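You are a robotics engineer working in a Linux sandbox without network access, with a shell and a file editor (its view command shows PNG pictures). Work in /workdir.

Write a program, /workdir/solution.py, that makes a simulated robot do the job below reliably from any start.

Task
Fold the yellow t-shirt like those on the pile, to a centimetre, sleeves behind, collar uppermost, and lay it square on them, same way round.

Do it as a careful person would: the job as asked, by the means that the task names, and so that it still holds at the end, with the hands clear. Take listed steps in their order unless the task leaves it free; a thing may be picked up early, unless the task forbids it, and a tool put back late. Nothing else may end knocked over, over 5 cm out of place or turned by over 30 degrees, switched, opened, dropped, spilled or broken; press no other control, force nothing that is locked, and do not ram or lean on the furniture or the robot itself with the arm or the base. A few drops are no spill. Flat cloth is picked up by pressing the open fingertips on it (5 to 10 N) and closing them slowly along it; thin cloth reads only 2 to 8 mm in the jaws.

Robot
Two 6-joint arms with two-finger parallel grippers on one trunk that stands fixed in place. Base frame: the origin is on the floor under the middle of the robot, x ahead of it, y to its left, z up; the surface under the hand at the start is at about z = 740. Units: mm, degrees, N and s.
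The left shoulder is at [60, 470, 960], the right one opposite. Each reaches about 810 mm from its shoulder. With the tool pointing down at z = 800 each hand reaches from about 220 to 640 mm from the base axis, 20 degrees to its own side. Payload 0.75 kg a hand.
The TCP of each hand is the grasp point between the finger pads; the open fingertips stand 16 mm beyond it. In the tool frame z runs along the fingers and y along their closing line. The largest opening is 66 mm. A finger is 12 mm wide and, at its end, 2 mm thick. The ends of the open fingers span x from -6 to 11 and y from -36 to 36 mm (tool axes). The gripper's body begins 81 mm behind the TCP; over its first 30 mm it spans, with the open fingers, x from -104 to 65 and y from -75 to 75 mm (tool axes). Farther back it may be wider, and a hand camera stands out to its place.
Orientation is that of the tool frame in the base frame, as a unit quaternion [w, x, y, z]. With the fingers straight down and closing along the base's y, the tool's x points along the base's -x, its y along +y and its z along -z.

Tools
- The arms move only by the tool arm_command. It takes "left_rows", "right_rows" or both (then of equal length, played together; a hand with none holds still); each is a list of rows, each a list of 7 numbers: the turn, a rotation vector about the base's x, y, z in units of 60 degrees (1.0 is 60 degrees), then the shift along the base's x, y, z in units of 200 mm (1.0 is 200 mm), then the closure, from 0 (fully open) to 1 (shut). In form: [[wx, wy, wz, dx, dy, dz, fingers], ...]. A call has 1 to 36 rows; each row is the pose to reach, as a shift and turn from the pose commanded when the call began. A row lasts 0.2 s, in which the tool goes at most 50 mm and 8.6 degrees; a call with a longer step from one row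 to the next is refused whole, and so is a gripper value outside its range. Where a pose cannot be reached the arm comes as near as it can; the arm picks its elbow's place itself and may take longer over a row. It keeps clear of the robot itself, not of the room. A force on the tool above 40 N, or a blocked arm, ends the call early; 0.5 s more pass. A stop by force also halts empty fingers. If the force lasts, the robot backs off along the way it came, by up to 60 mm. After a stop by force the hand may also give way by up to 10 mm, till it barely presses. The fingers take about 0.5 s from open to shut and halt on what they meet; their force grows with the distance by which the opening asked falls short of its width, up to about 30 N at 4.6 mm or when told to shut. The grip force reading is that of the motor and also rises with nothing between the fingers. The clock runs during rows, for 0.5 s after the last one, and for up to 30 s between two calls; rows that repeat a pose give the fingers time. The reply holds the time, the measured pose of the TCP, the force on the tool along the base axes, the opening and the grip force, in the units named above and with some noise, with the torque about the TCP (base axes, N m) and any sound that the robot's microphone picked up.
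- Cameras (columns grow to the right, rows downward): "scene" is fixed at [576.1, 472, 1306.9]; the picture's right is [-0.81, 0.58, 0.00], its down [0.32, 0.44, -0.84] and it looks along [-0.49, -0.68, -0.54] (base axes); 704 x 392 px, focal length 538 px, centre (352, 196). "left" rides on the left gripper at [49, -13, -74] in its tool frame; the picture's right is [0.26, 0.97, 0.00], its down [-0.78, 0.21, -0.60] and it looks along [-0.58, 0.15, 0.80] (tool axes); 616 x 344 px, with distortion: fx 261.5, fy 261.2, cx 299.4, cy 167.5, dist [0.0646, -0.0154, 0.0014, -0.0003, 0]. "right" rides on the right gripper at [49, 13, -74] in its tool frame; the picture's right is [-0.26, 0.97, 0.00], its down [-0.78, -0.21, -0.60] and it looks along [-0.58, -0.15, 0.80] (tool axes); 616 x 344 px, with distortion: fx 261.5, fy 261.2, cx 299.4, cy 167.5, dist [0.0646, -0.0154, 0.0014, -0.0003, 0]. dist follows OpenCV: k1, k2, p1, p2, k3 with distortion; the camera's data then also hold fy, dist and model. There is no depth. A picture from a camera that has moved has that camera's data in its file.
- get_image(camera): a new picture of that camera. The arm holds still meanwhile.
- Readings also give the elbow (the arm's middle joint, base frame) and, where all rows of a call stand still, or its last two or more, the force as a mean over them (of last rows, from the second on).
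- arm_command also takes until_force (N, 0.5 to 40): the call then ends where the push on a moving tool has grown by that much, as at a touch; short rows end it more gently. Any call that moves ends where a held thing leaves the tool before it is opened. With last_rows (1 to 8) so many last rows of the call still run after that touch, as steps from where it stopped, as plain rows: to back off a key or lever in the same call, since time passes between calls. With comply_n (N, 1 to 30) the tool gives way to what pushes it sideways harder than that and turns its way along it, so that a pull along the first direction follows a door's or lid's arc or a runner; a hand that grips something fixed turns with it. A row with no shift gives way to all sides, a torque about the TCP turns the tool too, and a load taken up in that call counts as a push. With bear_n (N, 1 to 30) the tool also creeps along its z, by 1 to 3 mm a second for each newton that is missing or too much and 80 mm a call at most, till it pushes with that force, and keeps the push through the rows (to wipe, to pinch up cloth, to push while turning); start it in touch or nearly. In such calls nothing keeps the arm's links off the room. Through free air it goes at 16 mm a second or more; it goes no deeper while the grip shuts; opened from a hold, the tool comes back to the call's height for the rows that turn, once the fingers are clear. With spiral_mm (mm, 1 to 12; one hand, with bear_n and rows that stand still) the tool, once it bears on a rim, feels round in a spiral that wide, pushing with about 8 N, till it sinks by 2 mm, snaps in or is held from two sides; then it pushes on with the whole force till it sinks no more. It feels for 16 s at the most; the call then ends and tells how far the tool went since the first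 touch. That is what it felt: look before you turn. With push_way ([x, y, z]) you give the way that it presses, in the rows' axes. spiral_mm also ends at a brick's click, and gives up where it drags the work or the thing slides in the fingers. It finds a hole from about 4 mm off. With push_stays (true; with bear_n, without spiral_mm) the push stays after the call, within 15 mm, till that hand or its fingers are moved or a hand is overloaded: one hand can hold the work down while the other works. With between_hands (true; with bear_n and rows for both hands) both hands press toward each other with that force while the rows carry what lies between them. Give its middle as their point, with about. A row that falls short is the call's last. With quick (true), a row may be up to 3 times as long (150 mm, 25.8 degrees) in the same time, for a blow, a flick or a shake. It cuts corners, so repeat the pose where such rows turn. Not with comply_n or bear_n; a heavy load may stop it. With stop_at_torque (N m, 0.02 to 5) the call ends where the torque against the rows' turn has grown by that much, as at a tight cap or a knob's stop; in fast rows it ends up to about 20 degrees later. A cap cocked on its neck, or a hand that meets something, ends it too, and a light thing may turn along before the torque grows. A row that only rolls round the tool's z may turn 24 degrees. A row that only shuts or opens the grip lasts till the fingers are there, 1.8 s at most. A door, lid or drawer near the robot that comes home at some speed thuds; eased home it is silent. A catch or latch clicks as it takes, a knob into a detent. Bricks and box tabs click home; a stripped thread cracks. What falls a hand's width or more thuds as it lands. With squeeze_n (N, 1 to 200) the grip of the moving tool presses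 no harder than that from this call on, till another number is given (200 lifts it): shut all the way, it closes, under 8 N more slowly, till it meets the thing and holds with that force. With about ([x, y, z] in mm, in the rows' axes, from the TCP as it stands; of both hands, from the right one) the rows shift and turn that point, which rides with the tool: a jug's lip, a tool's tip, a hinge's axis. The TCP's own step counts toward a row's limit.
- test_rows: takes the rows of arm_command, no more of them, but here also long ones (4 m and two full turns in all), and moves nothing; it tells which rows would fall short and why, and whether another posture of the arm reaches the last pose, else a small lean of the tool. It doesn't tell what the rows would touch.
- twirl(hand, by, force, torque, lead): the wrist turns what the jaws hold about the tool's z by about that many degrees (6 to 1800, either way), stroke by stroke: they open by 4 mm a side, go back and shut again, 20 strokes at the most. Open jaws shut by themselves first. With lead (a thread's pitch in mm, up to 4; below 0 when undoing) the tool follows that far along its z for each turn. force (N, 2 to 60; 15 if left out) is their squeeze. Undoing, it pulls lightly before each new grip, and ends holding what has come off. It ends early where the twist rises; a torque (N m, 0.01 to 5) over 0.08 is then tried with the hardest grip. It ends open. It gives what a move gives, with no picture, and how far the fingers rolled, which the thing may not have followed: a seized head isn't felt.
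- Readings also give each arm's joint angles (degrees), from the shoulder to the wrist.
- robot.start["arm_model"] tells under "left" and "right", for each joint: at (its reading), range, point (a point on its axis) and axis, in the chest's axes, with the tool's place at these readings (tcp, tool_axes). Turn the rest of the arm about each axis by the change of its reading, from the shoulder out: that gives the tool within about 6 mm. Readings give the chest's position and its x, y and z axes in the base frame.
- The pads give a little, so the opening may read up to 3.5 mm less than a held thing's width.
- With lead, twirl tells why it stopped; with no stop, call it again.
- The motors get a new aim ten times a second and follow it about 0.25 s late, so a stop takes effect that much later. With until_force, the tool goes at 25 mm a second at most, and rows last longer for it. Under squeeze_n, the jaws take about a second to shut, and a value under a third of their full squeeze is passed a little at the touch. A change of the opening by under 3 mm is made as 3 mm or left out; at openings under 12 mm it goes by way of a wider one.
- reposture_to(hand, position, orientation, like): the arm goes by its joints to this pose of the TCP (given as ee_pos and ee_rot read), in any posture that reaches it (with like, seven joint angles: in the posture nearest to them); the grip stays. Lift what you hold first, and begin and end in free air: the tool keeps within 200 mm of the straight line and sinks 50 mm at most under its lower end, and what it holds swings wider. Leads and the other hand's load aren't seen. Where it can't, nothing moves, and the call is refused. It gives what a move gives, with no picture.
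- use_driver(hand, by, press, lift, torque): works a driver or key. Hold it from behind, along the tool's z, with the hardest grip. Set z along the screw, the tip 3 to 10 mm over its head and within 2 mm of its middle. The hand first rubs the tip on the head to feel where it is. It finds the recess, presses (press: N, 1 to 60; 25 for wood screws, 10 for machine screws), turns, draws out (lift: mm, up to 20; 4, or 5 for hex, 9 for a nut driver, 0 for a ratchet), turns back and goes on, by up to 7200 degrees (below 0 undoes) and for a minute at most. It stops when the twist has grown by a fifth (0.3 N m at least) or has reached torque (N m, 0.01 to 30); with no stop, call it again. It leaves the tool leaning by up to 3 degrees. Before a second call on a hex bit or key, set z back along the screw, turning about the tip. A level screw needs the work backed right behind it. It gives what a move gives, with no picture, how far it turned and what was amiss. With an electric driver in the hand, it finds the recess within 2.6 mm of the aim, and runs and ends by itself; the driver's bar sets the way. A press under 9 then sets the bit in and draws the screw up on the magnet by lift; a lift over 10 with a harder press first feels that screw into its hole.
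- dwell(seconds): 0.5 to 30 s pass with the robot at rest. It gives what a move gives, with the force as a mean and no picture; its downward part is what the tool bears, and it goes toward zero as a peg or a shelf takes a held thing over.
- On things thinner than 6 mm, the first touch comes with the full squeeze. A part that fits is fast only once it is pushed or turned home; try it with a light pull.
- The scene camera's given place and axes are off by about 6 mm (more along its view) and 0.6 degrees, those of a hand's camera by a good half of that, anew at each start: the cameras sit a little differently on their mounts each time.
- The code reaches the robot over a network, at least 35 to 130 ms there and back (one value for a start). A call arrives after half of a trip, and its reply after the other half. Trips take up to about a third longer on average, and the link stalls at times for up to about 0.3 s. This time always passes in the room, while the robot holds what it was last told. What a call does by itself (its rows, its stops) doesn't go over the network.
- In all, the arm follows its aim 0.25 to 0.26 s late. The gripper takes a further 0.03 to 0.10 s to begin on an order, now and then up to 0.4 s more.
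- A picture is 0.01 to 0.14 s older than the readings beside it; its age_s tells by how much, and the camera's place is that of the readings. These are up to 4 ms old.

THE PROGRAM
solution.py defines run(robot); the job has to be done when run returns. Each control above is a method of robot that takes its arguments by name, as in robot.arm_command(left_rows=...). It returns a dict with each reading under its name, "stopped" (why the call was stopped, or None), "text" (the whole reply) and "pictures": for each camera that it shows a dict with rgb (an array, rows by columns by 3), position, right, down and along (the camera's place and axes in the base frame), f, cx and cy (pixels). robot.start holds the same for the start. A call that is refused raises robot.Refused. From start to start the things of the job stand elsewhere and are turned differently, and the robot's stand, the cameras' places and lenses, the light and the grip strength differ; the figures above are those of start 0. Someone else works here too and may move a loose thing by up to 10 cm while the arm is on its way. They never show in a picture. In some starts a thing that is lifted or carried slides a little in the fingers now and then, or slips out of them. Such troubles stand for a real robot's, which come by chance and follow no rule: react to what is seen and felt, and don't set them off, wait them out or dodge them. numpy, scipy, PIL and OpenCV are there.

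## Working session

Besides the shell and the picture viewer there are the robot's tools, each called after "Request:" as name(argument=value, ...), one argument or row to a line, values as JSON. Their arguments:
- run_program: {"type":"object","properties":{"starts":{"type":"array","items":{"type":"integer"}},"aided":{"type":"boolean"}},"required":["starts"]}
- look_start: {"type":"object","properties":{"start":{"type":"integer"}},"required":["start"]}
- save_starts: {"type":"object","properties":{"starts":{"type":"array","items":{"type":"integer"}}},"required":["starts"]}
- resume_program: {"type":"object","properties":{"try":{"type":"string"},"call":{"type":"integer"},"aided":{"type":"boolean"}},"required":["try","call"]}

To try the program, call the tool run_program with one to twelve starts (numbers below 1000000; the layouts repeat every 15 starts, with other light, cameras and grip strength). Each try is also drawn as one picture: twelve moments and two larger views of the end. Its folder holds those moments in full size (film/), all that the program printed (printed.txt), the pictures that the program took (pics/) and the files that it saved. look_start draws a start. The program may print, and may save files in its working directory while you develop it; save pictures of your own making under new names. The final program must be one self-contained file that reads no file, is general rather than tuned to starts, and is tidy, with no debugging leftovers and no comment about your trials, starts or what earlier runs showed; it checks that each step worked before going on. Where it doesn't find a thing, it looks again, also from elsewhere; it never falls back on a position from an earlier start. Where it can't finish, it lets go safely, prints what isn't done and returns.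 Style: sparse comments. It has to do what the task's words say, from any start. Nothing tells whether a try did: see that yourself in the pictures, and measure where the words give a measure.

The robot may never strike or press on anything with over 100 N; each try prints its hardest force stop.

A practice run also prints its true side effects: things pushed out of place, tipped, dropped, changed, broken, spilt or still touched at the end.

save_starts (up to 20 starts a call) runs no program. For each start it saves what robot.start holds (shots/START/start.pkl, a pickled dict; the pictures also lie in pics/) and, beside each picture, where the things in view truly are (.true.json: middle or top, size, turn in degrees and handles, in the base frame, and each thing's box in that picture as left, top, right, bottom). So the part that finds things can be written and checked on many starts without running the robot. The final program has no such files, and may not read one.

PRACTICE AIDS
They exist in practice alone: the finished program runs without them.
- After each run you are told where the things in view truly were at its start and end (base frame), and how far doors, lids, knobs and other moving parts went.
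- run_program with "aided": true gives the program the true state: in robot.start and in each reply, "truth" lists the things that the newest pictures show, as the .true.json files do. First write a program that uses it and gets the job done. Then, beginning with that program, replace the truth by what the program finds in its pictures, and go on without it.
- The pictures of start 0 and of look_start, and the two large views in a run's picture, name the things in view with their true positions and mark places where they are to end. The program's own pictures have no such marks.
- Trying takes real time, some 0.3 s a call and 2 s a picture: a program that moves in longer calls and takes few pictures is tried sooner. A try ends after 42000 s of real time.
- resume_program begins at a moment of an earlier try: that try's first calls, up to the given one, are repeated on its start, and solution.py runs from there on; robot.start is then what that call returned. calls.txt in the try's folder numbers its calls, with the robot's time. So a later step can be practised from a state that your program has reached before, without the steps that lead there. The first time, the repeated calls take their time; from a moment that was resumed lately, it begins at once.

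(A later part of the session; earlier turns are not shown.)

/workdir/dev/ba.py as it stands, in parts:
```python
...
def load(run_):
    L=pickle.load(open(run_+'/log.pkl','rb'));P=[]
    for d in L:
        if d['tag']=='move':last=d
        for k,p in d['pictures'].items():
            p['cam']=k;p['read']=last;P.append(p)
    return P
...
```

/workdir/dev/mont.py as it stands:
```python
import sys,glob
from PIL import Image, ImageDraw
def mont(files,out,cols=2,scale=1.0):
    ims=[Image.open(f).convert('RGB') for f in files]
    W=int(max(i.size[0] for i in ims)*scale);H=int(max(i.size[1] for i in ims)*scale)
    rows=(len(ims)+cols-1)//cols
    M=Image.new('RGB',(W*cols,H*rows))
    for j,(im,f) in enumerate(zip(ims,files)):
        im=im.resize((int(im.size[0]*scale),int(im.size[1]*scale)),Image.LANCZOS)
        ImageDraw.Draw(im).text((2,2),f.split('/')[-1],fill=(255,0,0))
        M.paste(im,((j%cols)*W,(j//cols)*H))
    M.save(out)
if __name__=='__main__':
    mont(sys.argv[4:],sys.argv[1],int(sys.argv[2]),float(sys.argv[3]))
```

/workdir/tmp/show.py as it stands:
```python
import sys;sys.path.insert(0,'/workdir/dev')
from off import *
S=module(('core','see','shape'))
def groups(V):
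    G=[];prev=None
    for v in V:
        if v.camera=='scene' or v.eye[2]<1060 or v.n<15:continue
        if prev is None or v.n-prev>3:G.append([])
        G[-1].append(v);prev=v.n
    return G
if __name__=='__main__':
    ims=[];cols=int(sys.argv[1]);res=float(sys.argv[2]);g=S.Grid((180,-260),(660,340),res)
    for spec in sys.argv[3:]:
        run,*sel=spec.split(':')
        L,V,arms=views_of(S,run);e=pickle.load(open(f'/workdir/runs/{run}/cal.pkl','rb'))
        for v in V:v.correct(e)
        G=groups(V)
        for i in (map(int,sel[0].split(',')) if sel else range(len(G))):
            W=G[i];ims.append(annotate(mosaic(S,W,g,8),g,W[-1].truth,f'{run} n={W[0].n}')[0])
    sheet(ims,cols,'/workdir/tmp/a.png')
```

Request:
run_program(
  starts=[15,18,19,20,22,23,24,25,26,27,28,29],
  aided=true,
)

```text
start 15: the program ran to its end; ended at 158 s after 99 calls; force stops 1, the hardest at 40 N; side effects: none; picture: runs/009_start15/film.png
truly, at the start (base frame, mm): small yellow t-shirt middle [336.0, 7.0, 763.0], its own corners (two of the hem, then the upper outer ends) [[245.0, 19.0, 742.0], [291.0, -60.0, 755.0], [357.0, -94.0, 751.0], [338.0, 114.0, 741.0]], the middle of its top edge [425.0, -61.0, 754.0], 24% lying open; folded small t-shirt middle [333.0, -369.0, 791.0], turned -93.0 degrees; folded small t-shirt middle [334.0, -365.0, 770.0], turned -92.0 degrees; folded small t-shirt middle [328.0, -370.0, 750.0], turned -94.0 degrees
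truly, at the end (base frame, mm): small yellow t-shirt middle [415.0, -306.0, 783.0], its own corners (two of the hem, then the upper outer ends) [[228.0, -412.0, 808.0], [433.0, -335.0, 743.0], [437.0, -209.0, 760.0], [447.0, -389.0, 741.0]], the middle of its top edge [480.0, -196.0, 742.0], 32% lying open; folded small t-shirt middle [333.0, -369.0, 791.0], turned -93.0 degrees; folded small t-shirt middle [334.0, -365.0, 770.0], turned -92.0 degrees; folded small t-shirt middle [328.0, -370.0, 750.0], turned -94.0 degrees
  [44] STOPPED stopped in row 5 (left hand): the force on the tool passed its limit at 40 N (the readings are from after the 
real time 1707

start 18: the program ran to its end; ended at 167 s after 103 calls; force stops 0; side effects: none; picture: runs/009_start18/film.png
truly, at the start (base frame, mm): small yellow t-shirt middle [419.0, 7.0, 763.0], its own corners (two of the hem, then the upper outer ends) [[330.0, 26.0, 742.0], [369.0, -57.0, 755.0], [433.0, -96.0, 751.0], [430.0, 114.0, 741.0]], the middle of its top edge [503.0, -68.0, 754.0], 24% lying open; folded small t-shirt middle [420.0, -316.0, 791.0], turned -106.0 degrees; folded small t-shirt middle [419.0, -312.0, 770.0], turned -105.0 degrees; folded small t-shirt middle [412.0, -317.0, 750.0], turned -107.0 degrees
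truly, at the end (base frame, mm): small yellow t-shirt middle [417.0, -312.0, 815.0], its own corners (two of the hem, then the upper outer ends) [[520.0, -257.0, 764.0], [484.0, -409.0, 800.0], [415.0, -370.0, 815.0], [416.0, -319.0, 813.0]], the middle of its top edge [481.0, -338.0, 802.0], 31% lying open; folded small t-shirt middle [420.0, -316.0, 791.0], turned -106.0 degrees; folded small t-shirt middle [419.0, -312.0, 770.0], turned -105.0 degrees; folded small t-shirt middle [412.0, -317.0, 750.0], turned -107.0 degrees
real time 1768

start 19: the program ran to its end; ended at 160 s after 99 calls; force stops 0; side effects: none; picture: runs/009_start19/film.png
truly, at the start (base frame, mm): small yellow t-shirt middle [433.0, -40.0, 763.0], its own corners (two of the hem, then the upper outer ends) [[350.0, -76.0, 742.0], [430.0, -120.0, 755.0], [505.0, -115.0, 751.0], [379.0, 53.0, 741.0]], the middle of its top edge [545.0, -51.0, 754.0], 24% lying open; folded small t-shirt middle [380.0, -417.0, 791.0], turned -84.0 degrees; folded small t-shirt middle [381.0, -408.0, 770.0], turned -83.0 degrees; folded small t-shirt middle [376.0, -415.0, 750.0], turned -86.0 degrees
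truly, at the end (base frame, mm): small yellow t-shirt middle [408.0, -421.0, 821.0], its own corners (two of the hem, then the upper outer ends) [[474.0, -322.0, 763.0], [478.0, -481.0, 792.0], [410.0, -427.0, 807.0], [439.0, -365.0, 822.0]], the middle of its top edge [461.0, -401.0, 802.0], 27% lying open; folded small t-shirt middle [380.0, -417.0, 791.0], turned -84.0 degrees; folded small t-shirt middle [381.0, -408.0, 770.0], turned -83.0 degrees; folded small t-shirt middle [376.0, -415.0, 750.0], turned -86.0 degrees
real time 1602

start 20: the program ran to its end; ended at 157 s after 96 calls; force stops 0; side effects: none; picture: runs/009_start20/film.png
truly, at the start (base frame, mm): small yellow t-shirt middle [381.0, -5.0, 763.0], its own corners (two of the hem, then the upper outer ends) [[290.0, -11.0, 742.0], [351.0, -79.0, 755.0], [423.0, -100.0, 751.0], [361.0, 101.0, 741.0]], the middle of its top edge [482.0, -53.0, 754.0], 24% lying open; folded small t-shirt middle [326.0, -330.0, 791.0], turned -77.0 degrees; folded small t-shirt middle [325.0, -321.0, 770.0], turned -76.0 degrees; folded small t-shirt middle [321.0, -329.0, 750.0], turned -79.0 degrees
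truly, at the end (base frame, mm): small yellow t-shirt middle [406.0, 20.0, 747.0], its own corners (two of the hem, then the upper outer ends) [[602.0, 129.0, 753.0], [563.0, -122.0, 744.0], [296.0, -12.0, 764.0], [332.0, 83.0, 757.0]], the middle of its top edge [234.0, 10.0, 742.0], 63% lying open; folded small t-shirt middle [326.0, -330.0, 791.0], turned -77.0 degrees; folded small t-shirt middle [325.0, -321.0, 770.0], turned -76.0 degrees; folded small t-shirt middle [321.0, -329.0, 750.0], turned -79.0 degrees
real time 1307

start 22: the program ran to its end; ended at 155 s after 100 calls; force stops 1, the hardest at 40 N; side effects: none; picture: runs/009_start22/film.png
truly, at the start (base frame, mm): small yellow t-shirt middle [352.0, -69.0, 763.0], its own corners (two of the hem, then the upper outer ends) [[262.0, -82.0, 742.0], [328.0, -146.0, 755.0], [401.0, -161.0, 751.0], [324.0, 35.0, 741.0]], the middle of its top edge [457.0, -110.0, 754.0], 24% lying open; folded small t-shirt middle [444.0, -279.0, 791.0], turned -63.0 degrees; folded small t-shirt middle [441.0, -275.0, 770.0], turned -62.0 degrees; folded small t-shirt middle [439.0, -281.0, 750.0], turned -64.0 degrees
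truly, at the end (base frame, mm): small yellow t-shirt middle [469.0, -254.0, 819.0], its own corners (two of the hem, then the upper outer ends) [[501.0, -168.0, 767.0], [516.0, -248.0, 802.0], [566.0, -330.0, 796.0], [553.0, -220.0, 769.0]], the middle of its top edge [480.0, -231.0, 807.0], 26% lying open; folded small t-shirt middle [444.0, -279.0, 791.0], turned -63.0 degrees; folded small t-shirt middle [441.0, -275.0, 770.0], turned -62.0 degrees; folded small t-shirt middle [439.0, -281.0, 750.0], turned -64.0 degrees
  [45] STOPPED stopped in row 9 (left hand): the force on the tool passed its limit at 40 N (the readings are from after the 
real time 1818

start 23: the program ran to its end; ended at 167 s after 98 calls; force stops 0; side effects: none; picture: runs/009_start23/film.png
truly, at the start (base frame, mm): small yellow t-shirt middle [403.0, -7.0, 763.0], its own corners (two of the hem, then the upper outer ends) [[312.0, -12.0, 742.0], [371.0, -82.0, 755.0], [443.0, -103.0, 751.0], [384.0, 99.0, 741.0]], the middle of its top edge [503.0, -58.0, 754.0], 24% lying open; folded small t-shirt middle [436.0, -234.0, 791.0], turned -99.0 degrees; folded small t-shirt middle [437.0, -229.0, 770.0], turned -97.0 degrees; folded small t-shirt middle [430.0, -234.0, 750.0], turned -100.0 degrees
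truly, at the end (base frame, mm): small yellow t-shirt middle [467.0, -247.0, 811.0], its own corners (two of the hem, then the upper outer ends) [[500.0, -240.0, 802.0], [475.0, -335.0, 760.0], [486.0, -271.0, 806.0], [556.0, -171.0, 741.0]], the middle of its top edge [543.0, -237.0, 778.0], 30% lying open; folded small t-shirt middle [436.0, -234.0, 791.0], turned -99.0 degrees; folded small t-shirt middle [437.0, -229.0, 770.0], turned -97.0 degrees; folded small t-shirt middle [430.0, -234.0, 750.0], turned -100.0 degrees
real time 1748

start 24: the program ran to its end; ended at 44 s after 25 calls; force stops 0; side effects: none; picture: runs/009_start24/film.png
truly, at the start (base frame, mm): small yellow t-shirt middle [350.0, 28.0, 763.0], its own corners (two of the hem, then the upper outer ends) [[259.0, 19.0, 742.0], [322.0, -48.0, 755.0], [395.0, -65.0, 751.0], [327.0, 133.0, 741.0]], the middle of its top edge [453.0, -17.0, 754.0], 24% lying open; folded small t-shirt middle [341.0, -170.0, 791.0], turned -106.0 degrees; folded small t-shirt middle [341.0, -166.0, 770.0], turned -105.0 degrees; folded small t-shirt middle [334.0, -170.0, 750.0], turned -107.0 degrees
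truly, at the end (base frame, mm): small yellow t-shirt middle [583.0, 350.0, 769.0], its own corners (two of the hem, then the upper outer ends) [[562.0, 417.0, 742.0], [494.0, 268.0, 742.0], [714.0, 341.0, 753.0], [629.0, 400.0, 772.0]], the middle of its top edge [571.0, 334.0, 743.0], 25% lying open; folded small t-shirt middle [342.0, -172.0, 791.0], turned -107.0 degrees; folded small t-shirt middle [343.0, -166.0, 770.0], turned -106.0 degrees; folded small t-shirt middle [335.0, -171.0, 750.0], turned -109.0 degrees
  [19] STOPPED stopped in row 17 (right hand): the held thing left the tool; the commanded pose is now the measured one
S1 lost
real time 424

start 25: the program ran to its end; ended at 171 s after 99 calls; force stops 0; side effects: none; picture: runs/009_start25/film.png
truly, at the start (base frame, mm): small yellow t-shirt middle [425.0, -96.0, 763.0], its own corners (two of the hem, then the upper outer ends) [[334.0, -102.0, 742.0], [394.0, -171.0, 755.0], [466.0, -192.0, 751.0], [406.0, 9.0, 741.0]], the middle of its top edge [525.0, -146.0, 754.0], 24% lying open; folded small t-shirt middle [504.0, -377.0, 791.0], turned -88.0 degrees; folded small t-shirt middle [505.0, -371.0, 770.0], turned -87.0 degrees; folded small t-shirt middle [500.0, -378.0, 750.0], turned -90.0 degrees
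truly, at the end (base frame, mm): small yellow t-shirt middle [507.0, -372.0, 815.0], its own corners (two of the hem, then the upper outer ends) [[587.0, -293.0, 773.0], [584.0, -443.0, 802.0], [514.0, -371.0, 809.0], [520.0, -336.0, 827.0]], the middle of its top edge [578.0, -373.0, 803.0], 32% lying open; folded small t-shirt middle [504.0, -377.0, 791.0], turned -88.0 degrees; folded small t-shirt middle [505.0, -371.0, 770.0], turned -87.0 degrees; folded small t-shirt middle [500.0, -378.0, 750.0], turned -90.0 degrees
real time 1865

start 26: the program ran to its end; ended at 172 s after 97 calls; force stops 0; side effects: none; picture: runs/009_start26/film.png
truly, at the start (base frame, mm): small yellow t-shirt middle [390.0, 34.0, 763.0], its own corners (two of the hem, then the upper outer ends) [[299.0, 42.0, 742.0], [348.0, -35.0, 755.0], [416.0, -67.0, 751.0], [387.0, 141.0, 741.0]], the middle of its top edge [482.0, -31.0, 754.0], 24% lying open; folded small t-shirt middle [472.0, -287.0, 791.0], turned -59.0 degrees; folded small t-shirt middle [468.0, -286.0, 770.0], turned -58.0 degrees; folded small t-shirt middle [467.0, -293.0, 750.0], turned -61.0 degrees
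truly, at the end (base frame, mm): small yellow t-shirt middle [467.0, -289.0, 817.0], its own corners (two of the hem, then the upper outer ends) [[533.0, -170.0, 795.0], [600.0, -310.0, 787.0], [471.0, -303.0, 806.0], [475.0, -315.0, 822.0]], the middle of its top edge [547.0, -260.0, 809.0], 31% lying open; folded small t-shirt middle [472.0, -287.0, 791.0], turned -59.0 degrees; folded small t-shirt middle [468.0, -286.0, 770.0], turned -58.0 degrees; folded small t-shirt middle [467.0, -293.0, 750.0], turned -61.0 degrees
real time 1786

start 27: the program ran to its end; ended at 49 s after 27 calls; force stops 1, the hardest at 49 N; side effects: none; picture: runs/009_start27/film.png
truly, at the start (base frame, mm): small yellow t-shirt middle [314.0, -13.0, 763.0], its own corners (two of the hem, then the upper outer ends) [[234.0, -56.0, 742.0], [318.0, -94.0, 755.0], [392.0, -82.0, 751.0], [252.0, 75.0, 741.0]], the middle of its top edge [426.0, -15.0, 754.0], 24% lying open; folded small t-shirt middle [366.0, -243.0, 791.0], turned -87.0 degrees; folded small t-shirt middle [367.0, -236.0, 770.0], turned -86.0 degrees; folded small t-shirt middle [362.0, -244.0, 750.0], turned -89.0 degrees
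truly, at the end (base frame, mm): small yellow t-shirt middle [314.0, -13.0, 763.0], its own corners (two of the hem, then the upper outer ends) [[234.0, -57.0, 742.0], [317.0, -93.0, 753.0], [398.0, -85.0, 754.0], [252.0, 75.0, 741.0]], the middle of its top edge [426.0, -15.0, 754.0], 24% lying open; folded small t-shirt middle [366.0, -243.0, 791.0], turned -87.0 degrees; folded small t-shirt middle [367.0, -236.0, 770.0], turned -86.0 degrees; folded small t-shirt middle [362.0, -244.0, 750.0], turned -89.0 degrees
  [20] STOPPED stopped in row 2 (right hand): the force on the tool passed its limit at 49 N (the readings are from after the
not open
real time 286

start 28: the program ran to its end; ended at 166 s after 97 calls; force stops 0; side effects: none; picture: runs/009_start28/film.png
truly, at the start (base frame, mm): small yellow t-shirt middle [367.0, -86.0, 763.0], its own corners (two of the hem, then the upper outer ends) [[276.0, -89.0, 742.0], [334.0, -160.0, 755.0], [406.0, -183.0, 751.0], [352.0, 20.0, 741.0]], the middle of its top edge [467.0, -139.0, 754.0], 24% lying open; folded small t-shirt middle [457.0, -324.0, 791.0], turned -121.0 degrees; folded small t-shirt middle [455.0, -320.0, 770.0], turned -120.0 degrees; folded small t-shirt middle [446.0, -320.0, 750.0], turned -123.0 degrees
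truly, at the end (base frame, mm): small yellow t-shirt middle [518.0, -346.0, 818.0], its own corners (two of the hem, then the upper outer ends) [[547.0, -308.0, 808.0], [476.0, -344.0, 806.0], [554.0, -440.0, 766.0], [624.0, -306.0, 775.0]], the middle of its top edge [537.0, -355.0, 802.0], 27% lying open; folded small t-shirt middle [457.0, -324.0, 791.0], turned -121.0 degrees; folded small t-shirt middle [455.0, -320.0, 770.0], turned -120.0 degrees; folded small t-shirt middle [446.0, -320.0, 750.0], turned -123.0 degrees
  [73] STOPPED stopped in row 2 (right hand): the arm was blocked (hand on the other arm); the commanded pose is now the meas
real time 1684

start 29: the program ran to its end; ended at 181 s after 122 calls; force stops 0; side effects: none; picture: runs/009_start29/film.png
truly, at the start (base frame, mm): small yellow t-shirt middle [343.0, -44.0, 763.0], its own corners (two of the hem, then the upper outer ends) [[254.0, -27.0, 742.0], [295.0, -109.0, 755.0], [359.0, -147.0, 751.0], [352.0, 63.0, 741.0]], the middle of its top edge [428.0, -118.0, 754.0], 24% lying open; folded small t-shirt middle [353.0, -411.0, 791.0], turned -90.0 degrees; folded small t-shirt middle [354.0, -406.0, 770.0], turned -89.0 degrees
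truly, at the end (base frame, mm): small yellow t-shirt middle [381.0, -403.0, 818.0], its own corners (two of the hem, then the upper outer ends) [[303.0, -440.0, 833.0], [379.0, -451.0, 808.0], [453.0, -489.0, 771.0], [482.0, -338.0, 758.0]], the middle of its top edge [416.0, -355.0, 802.0], 29% lying open; folded small t-shirt middle [353.0, -411.0, 791.0], turned -90.0 degrees; folded small t-shirt middle [354.0, -406.0, 770.0], turned -89.0 degrees; folded small t-shirt middle [349.0, -412.0, 750.0], turned -92.0 degrees
real time 1883
```

```bash
cd /workdir; sed -i 's/g=S.Grid((190,-170),(680,350),res)/g=S.Grid((180,-260),(660,340),res)/; s/v.eye\[2\]<1080/v.eye[2]<1060 or v.n<15/' tmp/show.py; python tmp/show.py 6 1.9 009_start15:0,1,2,3,4,5 009_start18:0,1,2,3,4,5 009_start19:0,1,2,3,4,5 009_start20:0,1,2,3,4,5
```

```text
(no output)
```

View /workdir/tmp/a.png

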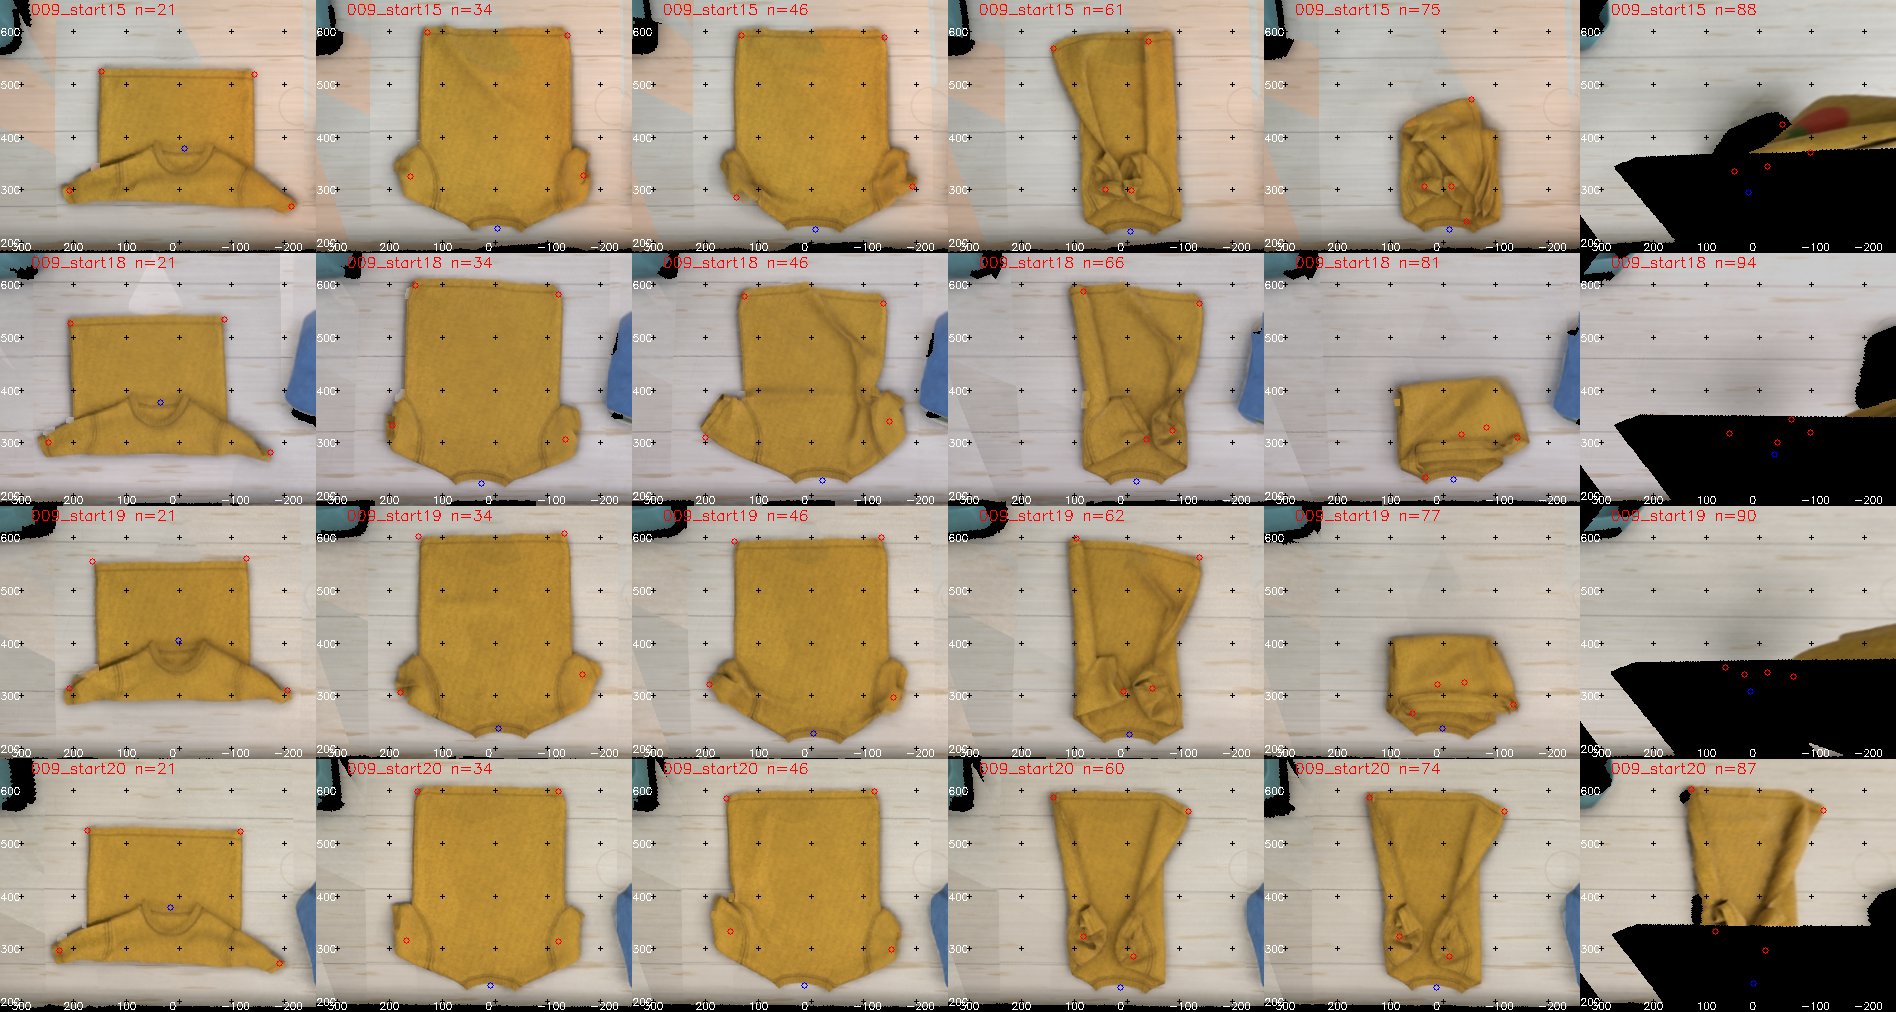

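```bash
cd /workdir; python tmp/show.py 5 1.9 009_start25:0,1,2,3,4 009_start26:0,1,2,3,4 009_start28:0,1,2,3,4 009_start29:0,1,2,3,4 009_start23:0,1,2,3,4 009_start22:0,1,2,3 009_start24:0
```

```text
(no output)
```

View /workdir/tmp/a.png

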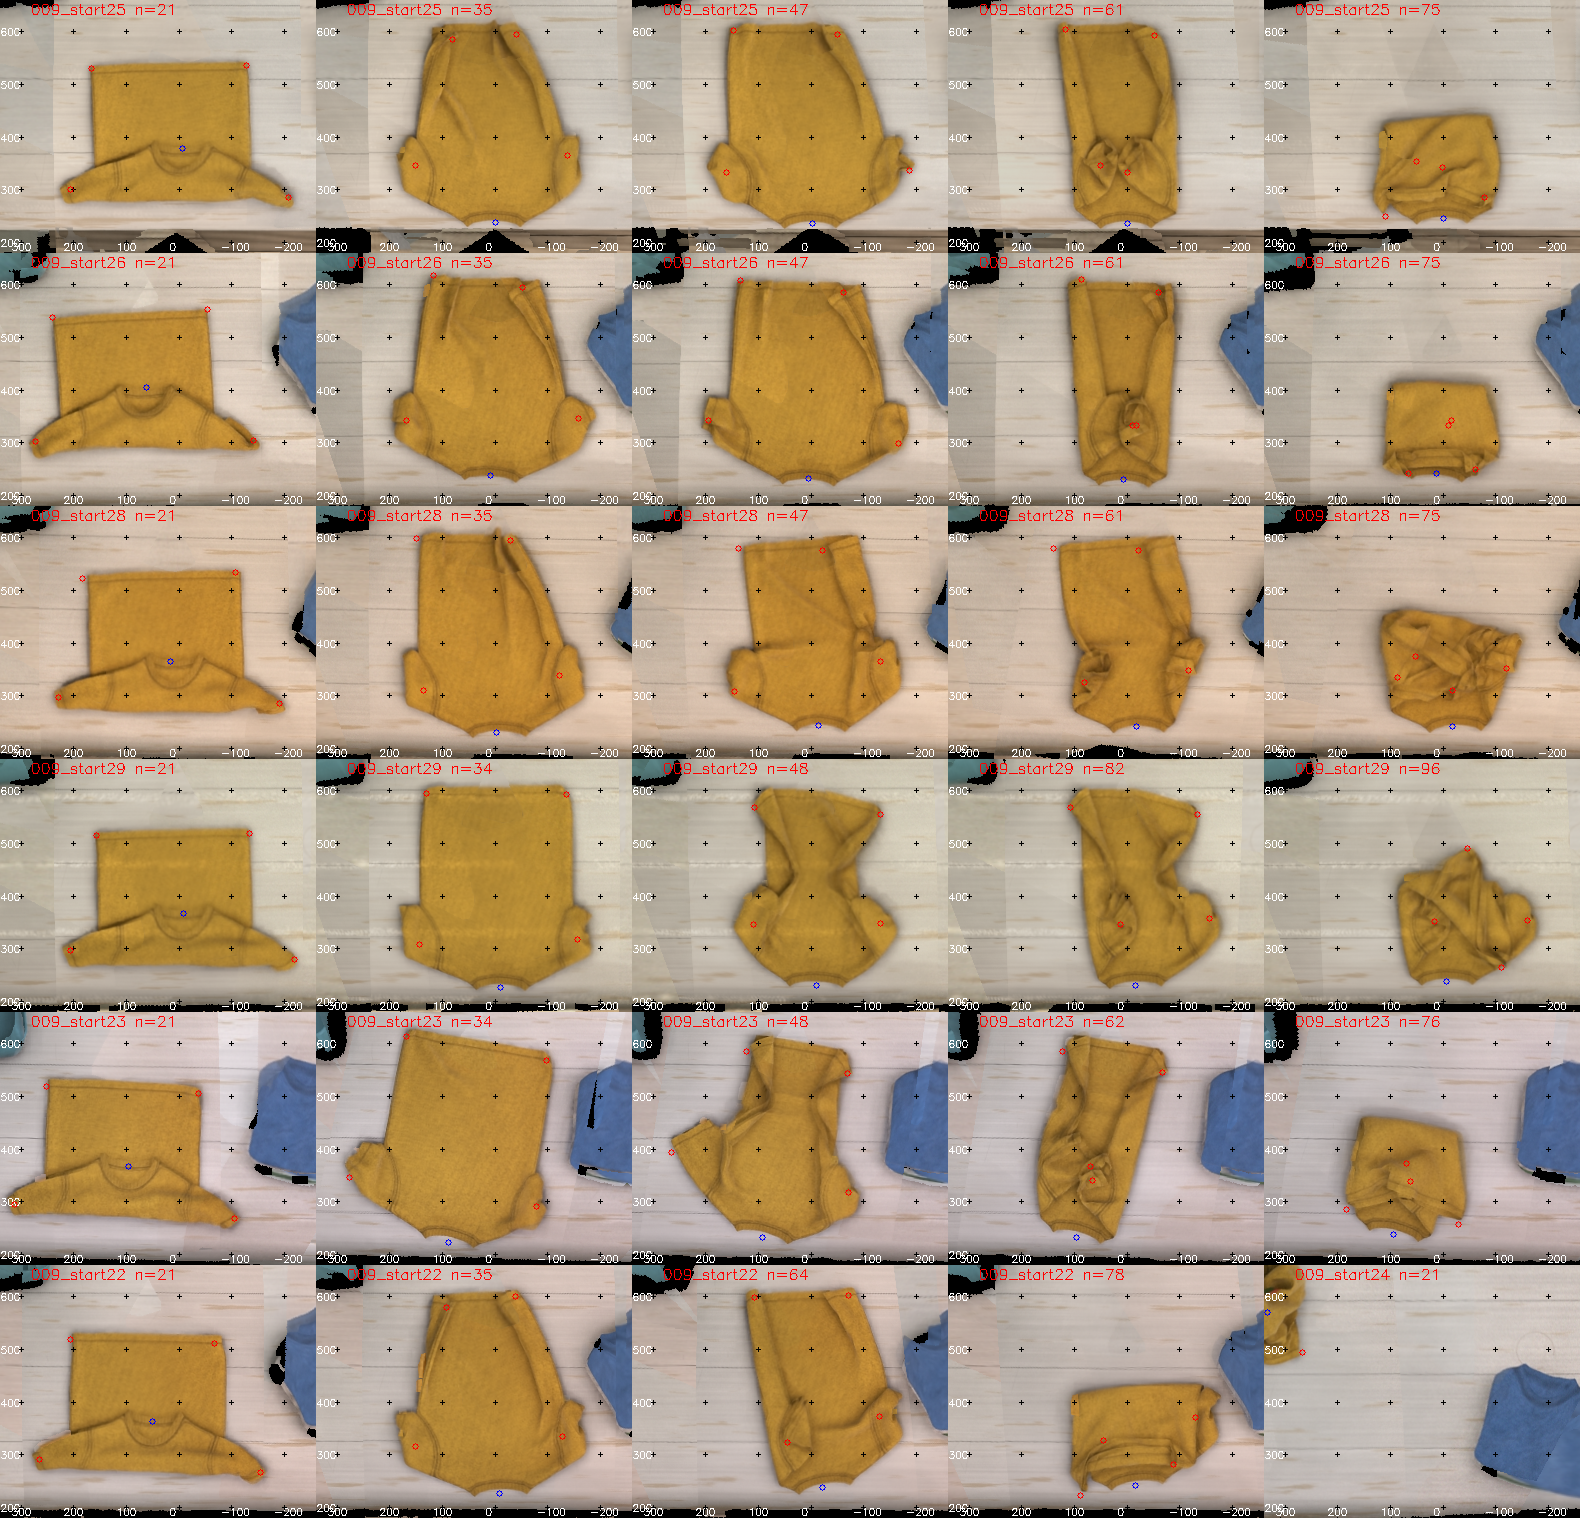

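```bash
cd /workdir; for k in 26 25 19; do ls runs/009_start$k/pics/*.png | tail -8 | tr '\n' ' '; echo; done; python dev/mont.py tmp/b.png 3 0.85 $(for k in 26 25 19; do ls runs/009_start$k/pics/*.png | tail -8 | sed -n '1p;3p;4p;6p;7p;8p'; done)
```

```text
runs/009_start26/pics/104_scene.png runs/009_start26/pics/106_scene.png runs/009_start26/pics/107_left.png runs/009_start26/pics/109_scene.png runs/009_start26/pics/112_right.png runs/009_start26/pics/113_left.png runs/009_start26/pics/115_right.png runs/009_start26/pics/117_scene.png 
runs/009_start25/pics/104_scene.png runs/009_start25/pics/106_scene.png runs/009_start25/pics/107_left.png runs/009_start25/pics/109_scene.png runs/009_start25/pics/114_right.png runs/009_start25/pics/115_left.png runs/009_start25/pics/118_right.png runs/009_start25/pics/119_scene.png 
runs/009_start19/pics/105_scene.png runs/009_start19/pics/107_scene.png runs/009_start19/pics/108_left.png runs/009_start19/pics/110_scene.png runs/009_start19/pics/113_right.png runs/009_start19/pics/114_left.png runs/009_start19/pics/117_right.png runs/009_start19/pics/118_scene.png 
```

View /workdir/tmp/b.png

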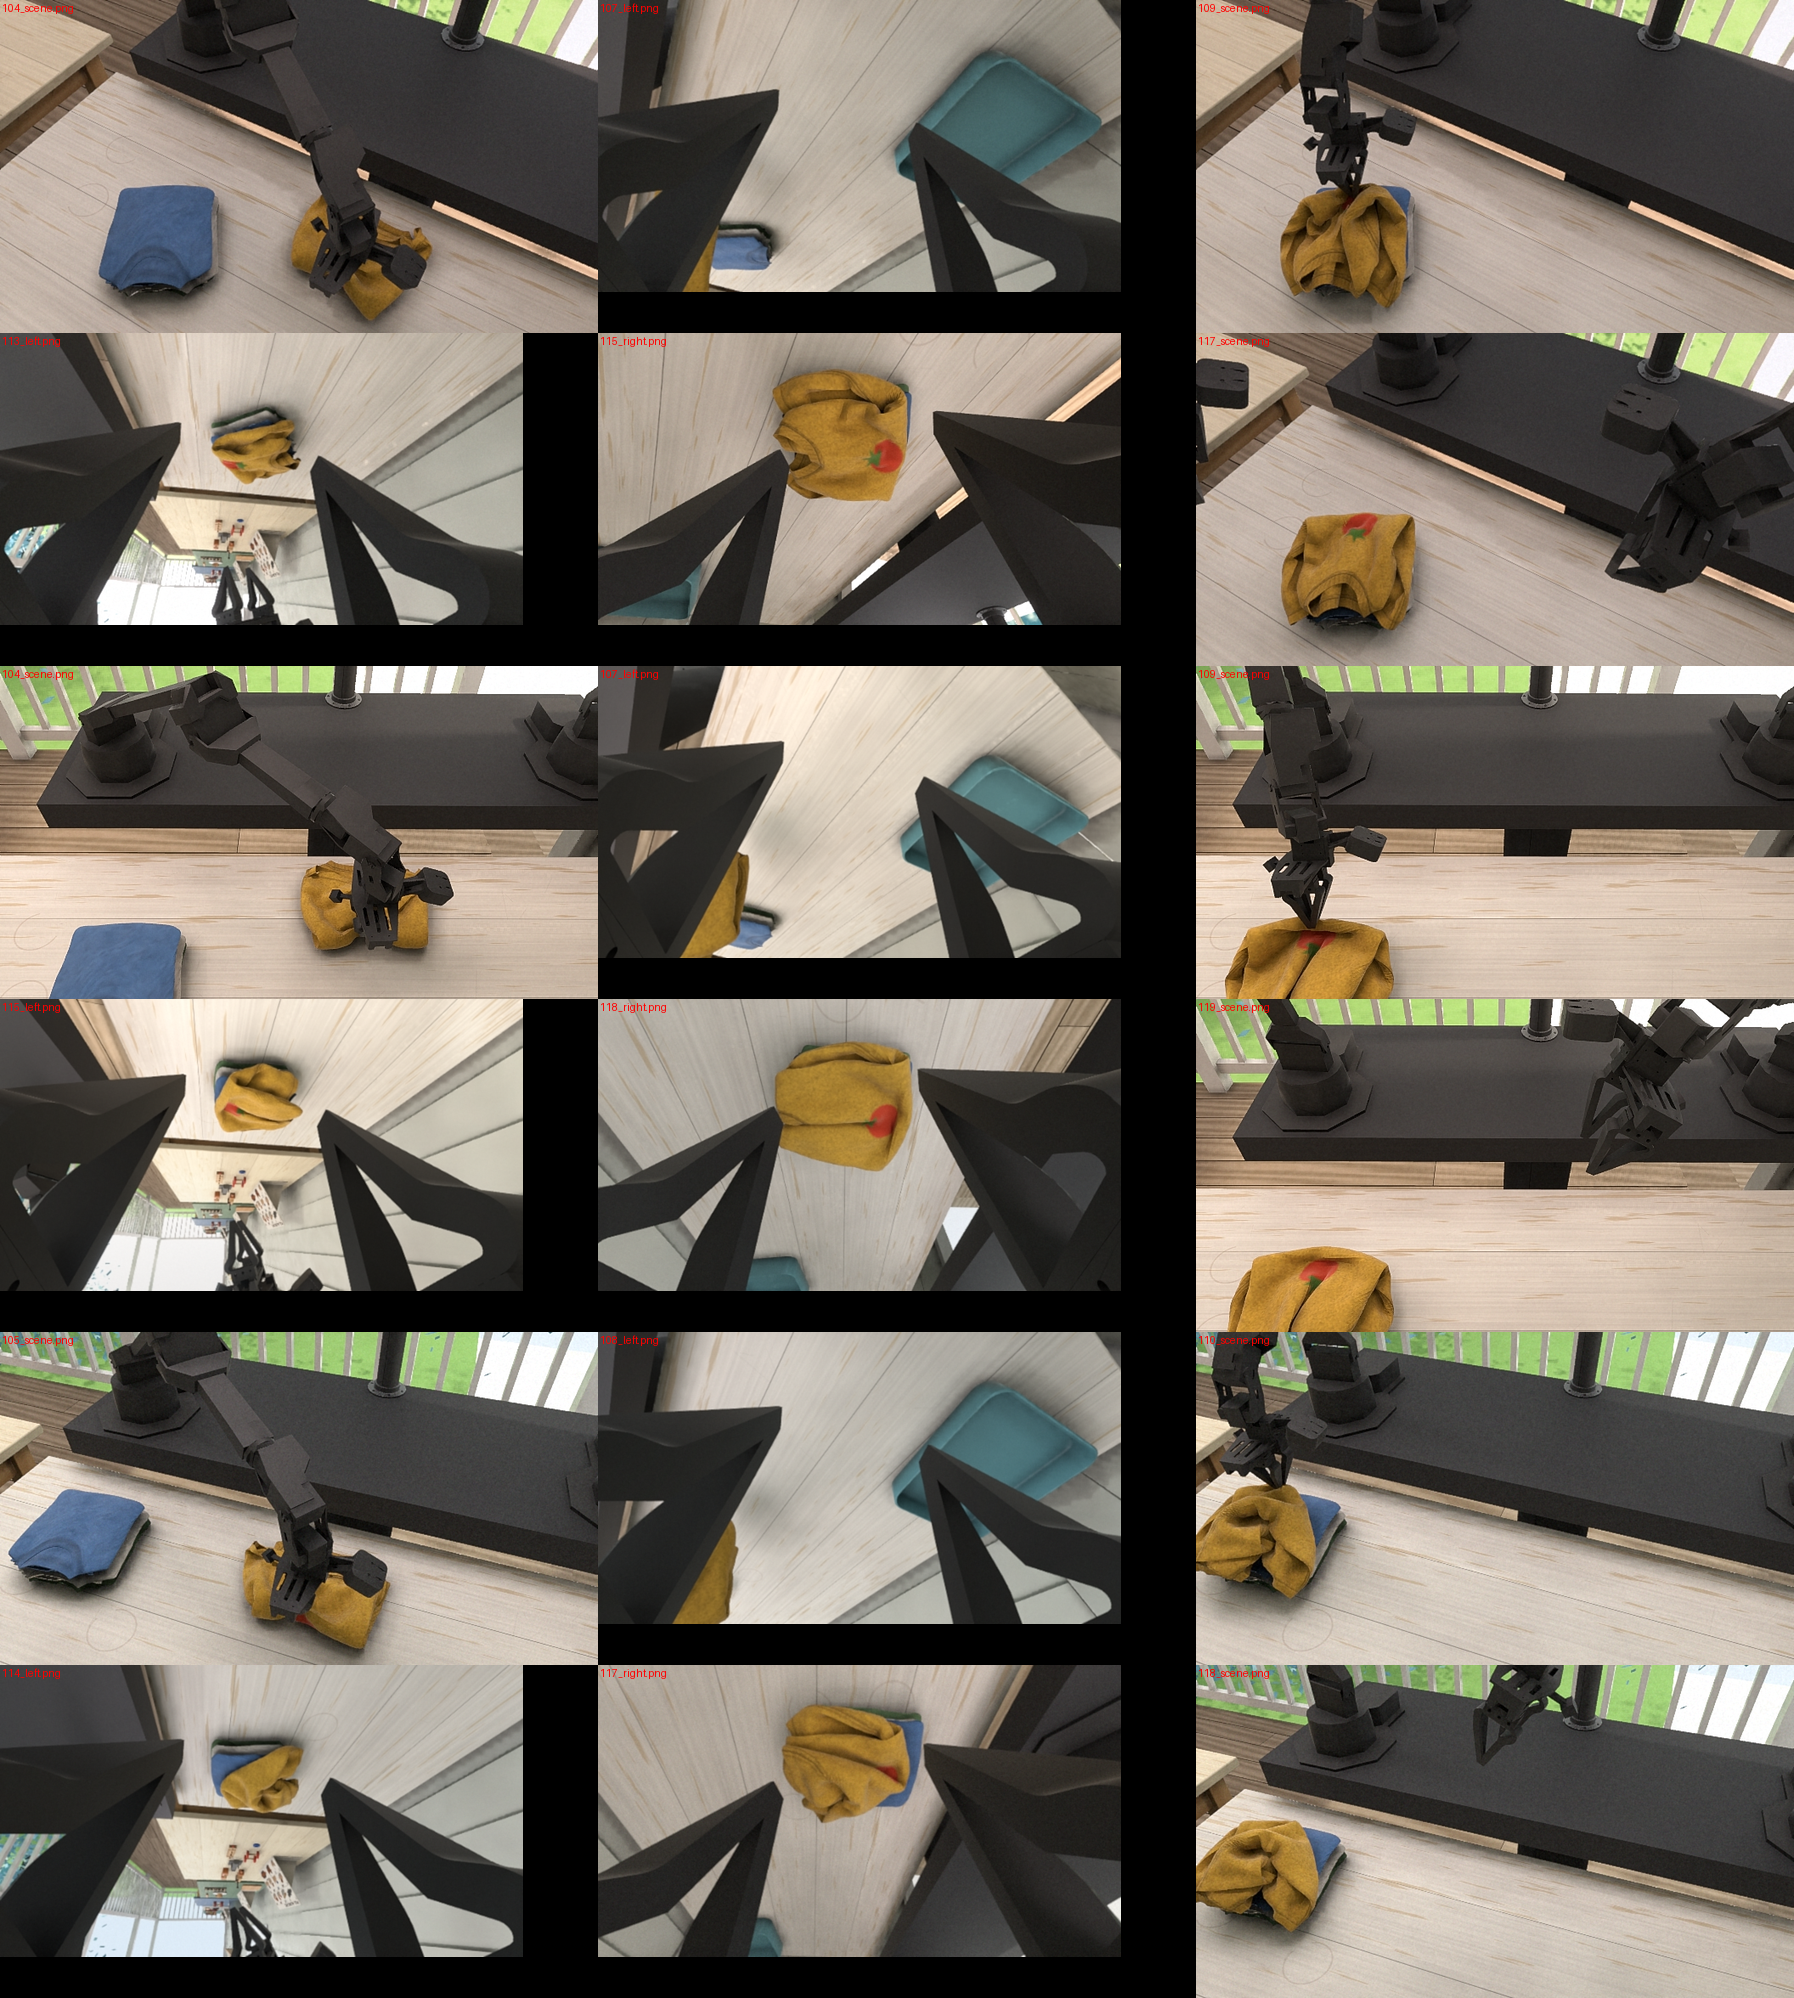

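```bash
cd /workdir; cat > tmp/pin.py <<'E'
import sys,pickle,numpy as np
from scipy.spatial.transform import Rotation
for run in sys.argv[1:]:
    L=[d for d in pickle.load(open(f'/workdir/runs/{run}/log.pkl','rb')) if d['tag']=='arm_command'];line=run[4:]+':'
    for a,b,c in zip(L,L[1:],L[2:]):
        o=''
        for h in('left','right'):
            r=b['args'].get(h+'_rows')
            if r and r[-1][6]==1 and a[h+'_opening']>15:
                R=Rotation.from_quat(np.roll(a[h+'_ee_rot'],-1)).as_matrix()
                o+=' %s z%d F%d o%.1f>%.1f'%(h[0],a[h+'_ee_pos'][2]+16*R[2,2]-740,a[h+'_contact_force'][2],b[h+'_opening'],c[h+'_opening'])
        if o:line+=' |'+o+('!' if b['stopped'] else '')
    print(line)
E
python tmp/pin.py $(ls runs | grep ^009); grep -B3 -A2 STOPPED runs/009_start{27,24,22}/notes.txt | cut -c18-170; grep -h top_z runs/009_start26/notes.txt | cut -c1-40;  grep -h "packet\|strip" runs/009_start26/notes.txt
```

```text
start15: | l z1 F10 o4.7>39.1 r z1 F20 o2.0>39.6 | l z0 F11 o2.4>2.3 r z0 F16 o2.3>2.3 | l z0 F9 o2.2>2.2 r z0 F19 o2.9>2.9 | l z0 F9 o4.9>4.9 r z0 F30 o4.6>4.6 | l z-1 F10 o0.0>0.0 r z3 F20 o2.6>2.4 | r z0 F18 o3.4>3.4
start18: | l z4 F9 o3.9>39.6 r z0 F18 o1.8>39.8 | l z2 F6 o2.1>2.1 r z0 F11 o2.5>2.5 | l z2 F5 o2.0>26.5 r z0 F13 o2.9>26.9 | l z3 F3 o2.2>2.2 r z1 F13 o3.2>3.2 | l z4 F12 o3.1>2.9 r z2 F10 o2.7>2.7 | r z2 F5 o4.4>4.4
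start19: | l z2 F10 o4.0>40.0 r z2 F11 o2.2>39.1 | l z0 F8 o2.2>2.2 r z3 F9 o2.5>2.5 | l z0 F7 o2.2>26.4 r z2 F10 o2.8>26.7 | l z1 F7 o2.2>2.2 r z3 F7 o2.8>2.8 | l z5 F12 o2.8>2.8 r z9 F5 o2.8>2.8 | r z5 F2 o4.0>4.0
start20: | l z2 F8 o4.0>40.0 r z0 F20 o1.8>39.8 | l z1 F6 o2.2>2.2 r z0 F11 o2.5>2.5 | l z1 F6 o2.2>26.8 r z2 F14 o2.8>26.2 | l z3 F5 o2.0>2.0 r z1 F15 o3.8>3.8 | l z0 F4 o0.0>0.0 r z0 F14 o0.0>0.0 | r z17 F16 o0.0>0.0
start22: | l z3 F10 o4.1>40.0 r z5 F16 o2.6>39.2 | l z3 F6 o2.2>2.2 r z3 F12 o2.6>2.6 | l z4 F9 o3.3>3.3 r z4 F14 o4.1>4.1 | l z5 F5 o5.9>5.9 r z6 F14 o2.2>2.2 | r z5 F14 o5.9>5.9
start23: | l z2 F9 o3.8>39.7 r z0 F11 o4.0>39.4 | l z2 F7 o2.2>2.1 r z2 F10 o3.4>3.4 | l z1 F8 o2.2>2.2 r z1 F7 o2.6>2.6 | l z2 F4 o1.9>1.9 r z3 F11 o3.5>3.5 | l z2 F11 o1.8>1.8 r z4 F9 o1.9>1.9 | r z3 F11 o3.5>3.4
start24: | l z6 F13 o4.2>4.0 r z13 F16 o3.7>0.0
start25: | l z6 F10 o4.4>39.3 r z3 F20 o2.8>39.7 | l z4 F8 o2.4>2.4 r z2 F12 o3.9>3.9 | l z4 F7 o2.1>26.5 r z3 F18 o3.6>26.5 | l z4 F7 o3.6>3.6 r z2 F13 o2.8>2.8 | l z8 F10 o3.3>3.3 r z6 F15 o2.9>2.9 | r z6 F15 o5.9>5.8
start26: | l z3 F9 o4.0>39.8 r z3 F15 o2.2>40.0 | l z0 F8 o2.6>2.6 r z5 F11 o2.2>2.2 | l z2 F12 o3.5>26.4 r z2 F5 o2.2>26.0 | l z2 F7 o4.4>4.4 r z3 F8 o3.1>3.1 | l z6 F12 o2.9>2.6 r z6 F10 o2.4>2.2 | r z6 F8 o6.6>6.6
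start27: | l z13 F2 o30.4>39.4 r z1 F27 o58.7>40.1!
start28: | l z1 F9 o3.9>39.9 r z4 F14 o2.7>39.6 | l z1 F7 o2.1>2.1 r z2 F9 o2.7>2.7 | l z3 F10 o2.7>26.4 r z2 F11 o2.7>25.8 | l z1 F6 o4.2>4.2 r z2 F10 o1.2>1.2 | l z1 F10 o1.8>1.8 r z9 F11 o2.1>1.8 | r z6 F2 o2.1>2.1
start29: | l z1 F8 o4.1>40.1 r z1 F19 o2.0>39.8 | l z0 F9 o2.4>2.4 r z1 F12 o2.4>2.4 | l z0 F5 o2.7>2.7 r z2 F11 o3.1>3.1 | l z1 F7 o3.7>3.7 r z3 F14 o3.1>3.1 | l z1 F9 o0.0>0.0 r z1 F15 o3.1>3.1 | r z5 F18 o7.1>7.1
notes.txt-[19] t=33.8 r=16 rows=1 | l [245  53 753] e[0 0 0] F[0 1 3] o40.5 | r [403 -60 742] e[4 3 0] F[ -4 -11  27] o64.8
notes.txt-   !! left hand out of reach, approached as far as the arm can: row 1 (row 1: the arm would meet the robot's body; short by 16.0 mm and 0.0 deg
notes.txt-[20] t=34.6 r=18 rows=8 | l [244  53 753] e[-1  0  0] F[0 3 0] o30.4 | r [401 -61 741] e[-2 -1  0] F[3 2 0] o58.7
notes.txt:   STOPPED stopped in row 2 (right hand): the force on the tool passed its limit at 49 N (the readings are from after the stop); the commanded 
notes.txt-   !! left hand out of reach, approached as far as the arm can: row 1 (row 1: the arm would meet the robot's body; short by 12.0 mm and 1.0 deg
notes.txt-[21] t=43.3 r=83 rows=35 | l [271 329 854] e[ 27 276 101] F[-1  0 -4] o39.4 | r [ 272 -118  845] e[-129  -56  104] F[ 0  2 -4] o40.1

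notes.txt-[17] t=31.8 r=29 rows=4 | l [313 102 746] e[  0  -1 -42] F[-2  3 14] o40.3 | r [412 -50 754] e[  1   5 -34] F[-5 -2 16] o62.1
notes.txt-[18] t=34.0 r=82 rows=8 | l [312 108 763] e[-4  5 26] F[ 2 -4 -4] o4.2 | r [407 -56 757] e[-7 -4 20] F[ 4  6 -4] o3.7
notes.txt-[19] t=38.4 r=135 rows=33 | l [ 591  382 1049] e[275 280 278] F[11  1  3] o4.0 | r [ 594  -19 1051] e[180  33 280] F[6 5 2] o0.0
notes.txt:   STOPPED stopped in row 17 (right hand): the held thing left the tool; the commanded pose is now the measured one
notes.txt-[20] t=40.6 r=46 rows=8 | l [ 417  373 1082] e[-173  -10   33] F[ 7 -1  2] o65.9 | r [ 411   -3 1066] e[-183   17   15] F[ 3  4 -2] o65.9
notes.txt-[23] t=43.8 r=7 rows=12 | l [ 229  184 1088] e[-187 -192   10] F[-4  4 -3] o65.9 | r [ 213 -135 1082] e[-199 -129    5] F[4 8 3] o65.9

notes.txt-[43] t=82.9 r=51 rows=7 | l [317 172 764] e[ -2 -12  28] F[ 2 -2 -5] o3.3 | r [ 338 -144  758] e[-6 12 25] F[ 2  1 -5] o4.1
notes.txt-[44] t=84.5 r=35 rows=4 | l [331  55 786] e[  10 -111   18] F[-5  6  1] o3.3
notes.txt-[45] t=86.9 r=54 rows=12 | l [334  32 778] e[  1 -19  -6] F[-4  6 -1] o26.3
notes.txt:   STOPPED stopped in row 9 (left hand): the force on the tool passed its limit at 40 N (the readings are from after the stop); the commanded p
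notes.txt-[46] t=88.3 r=33 rows=4 | r [ 379 -123  778] e[37 15 11] F[ -4 -32   2] o4.1
notes.txt-   !! right hand out of reach, approached as far as the arm can: row 4 (row 4: the arm would meet the other arm; short by 10.0 mm and 0.0 degre
   truth {'top_z': 768, 'own_corners': [
   truth {'top_z': 776, 'own_corners': [
   truth {'top_z': 772, 'own_corners': [
   truth {'top_z': 782, 'own_corners': [
   truth {'top_z': 785, 'own_corners': [
   truth {'top_z': 856, 'own_corners': [
strip [array([ 75.5,  82.5,  87.5,  89. , 100. , 105.5]), array([85.5, 88. , 91. , 92. , 96.5, 89. ])]
packet [188. 191. 192.] [array([97.5, 94.5, 89.5]), array([105.5, 112. ,  98.5])]
```

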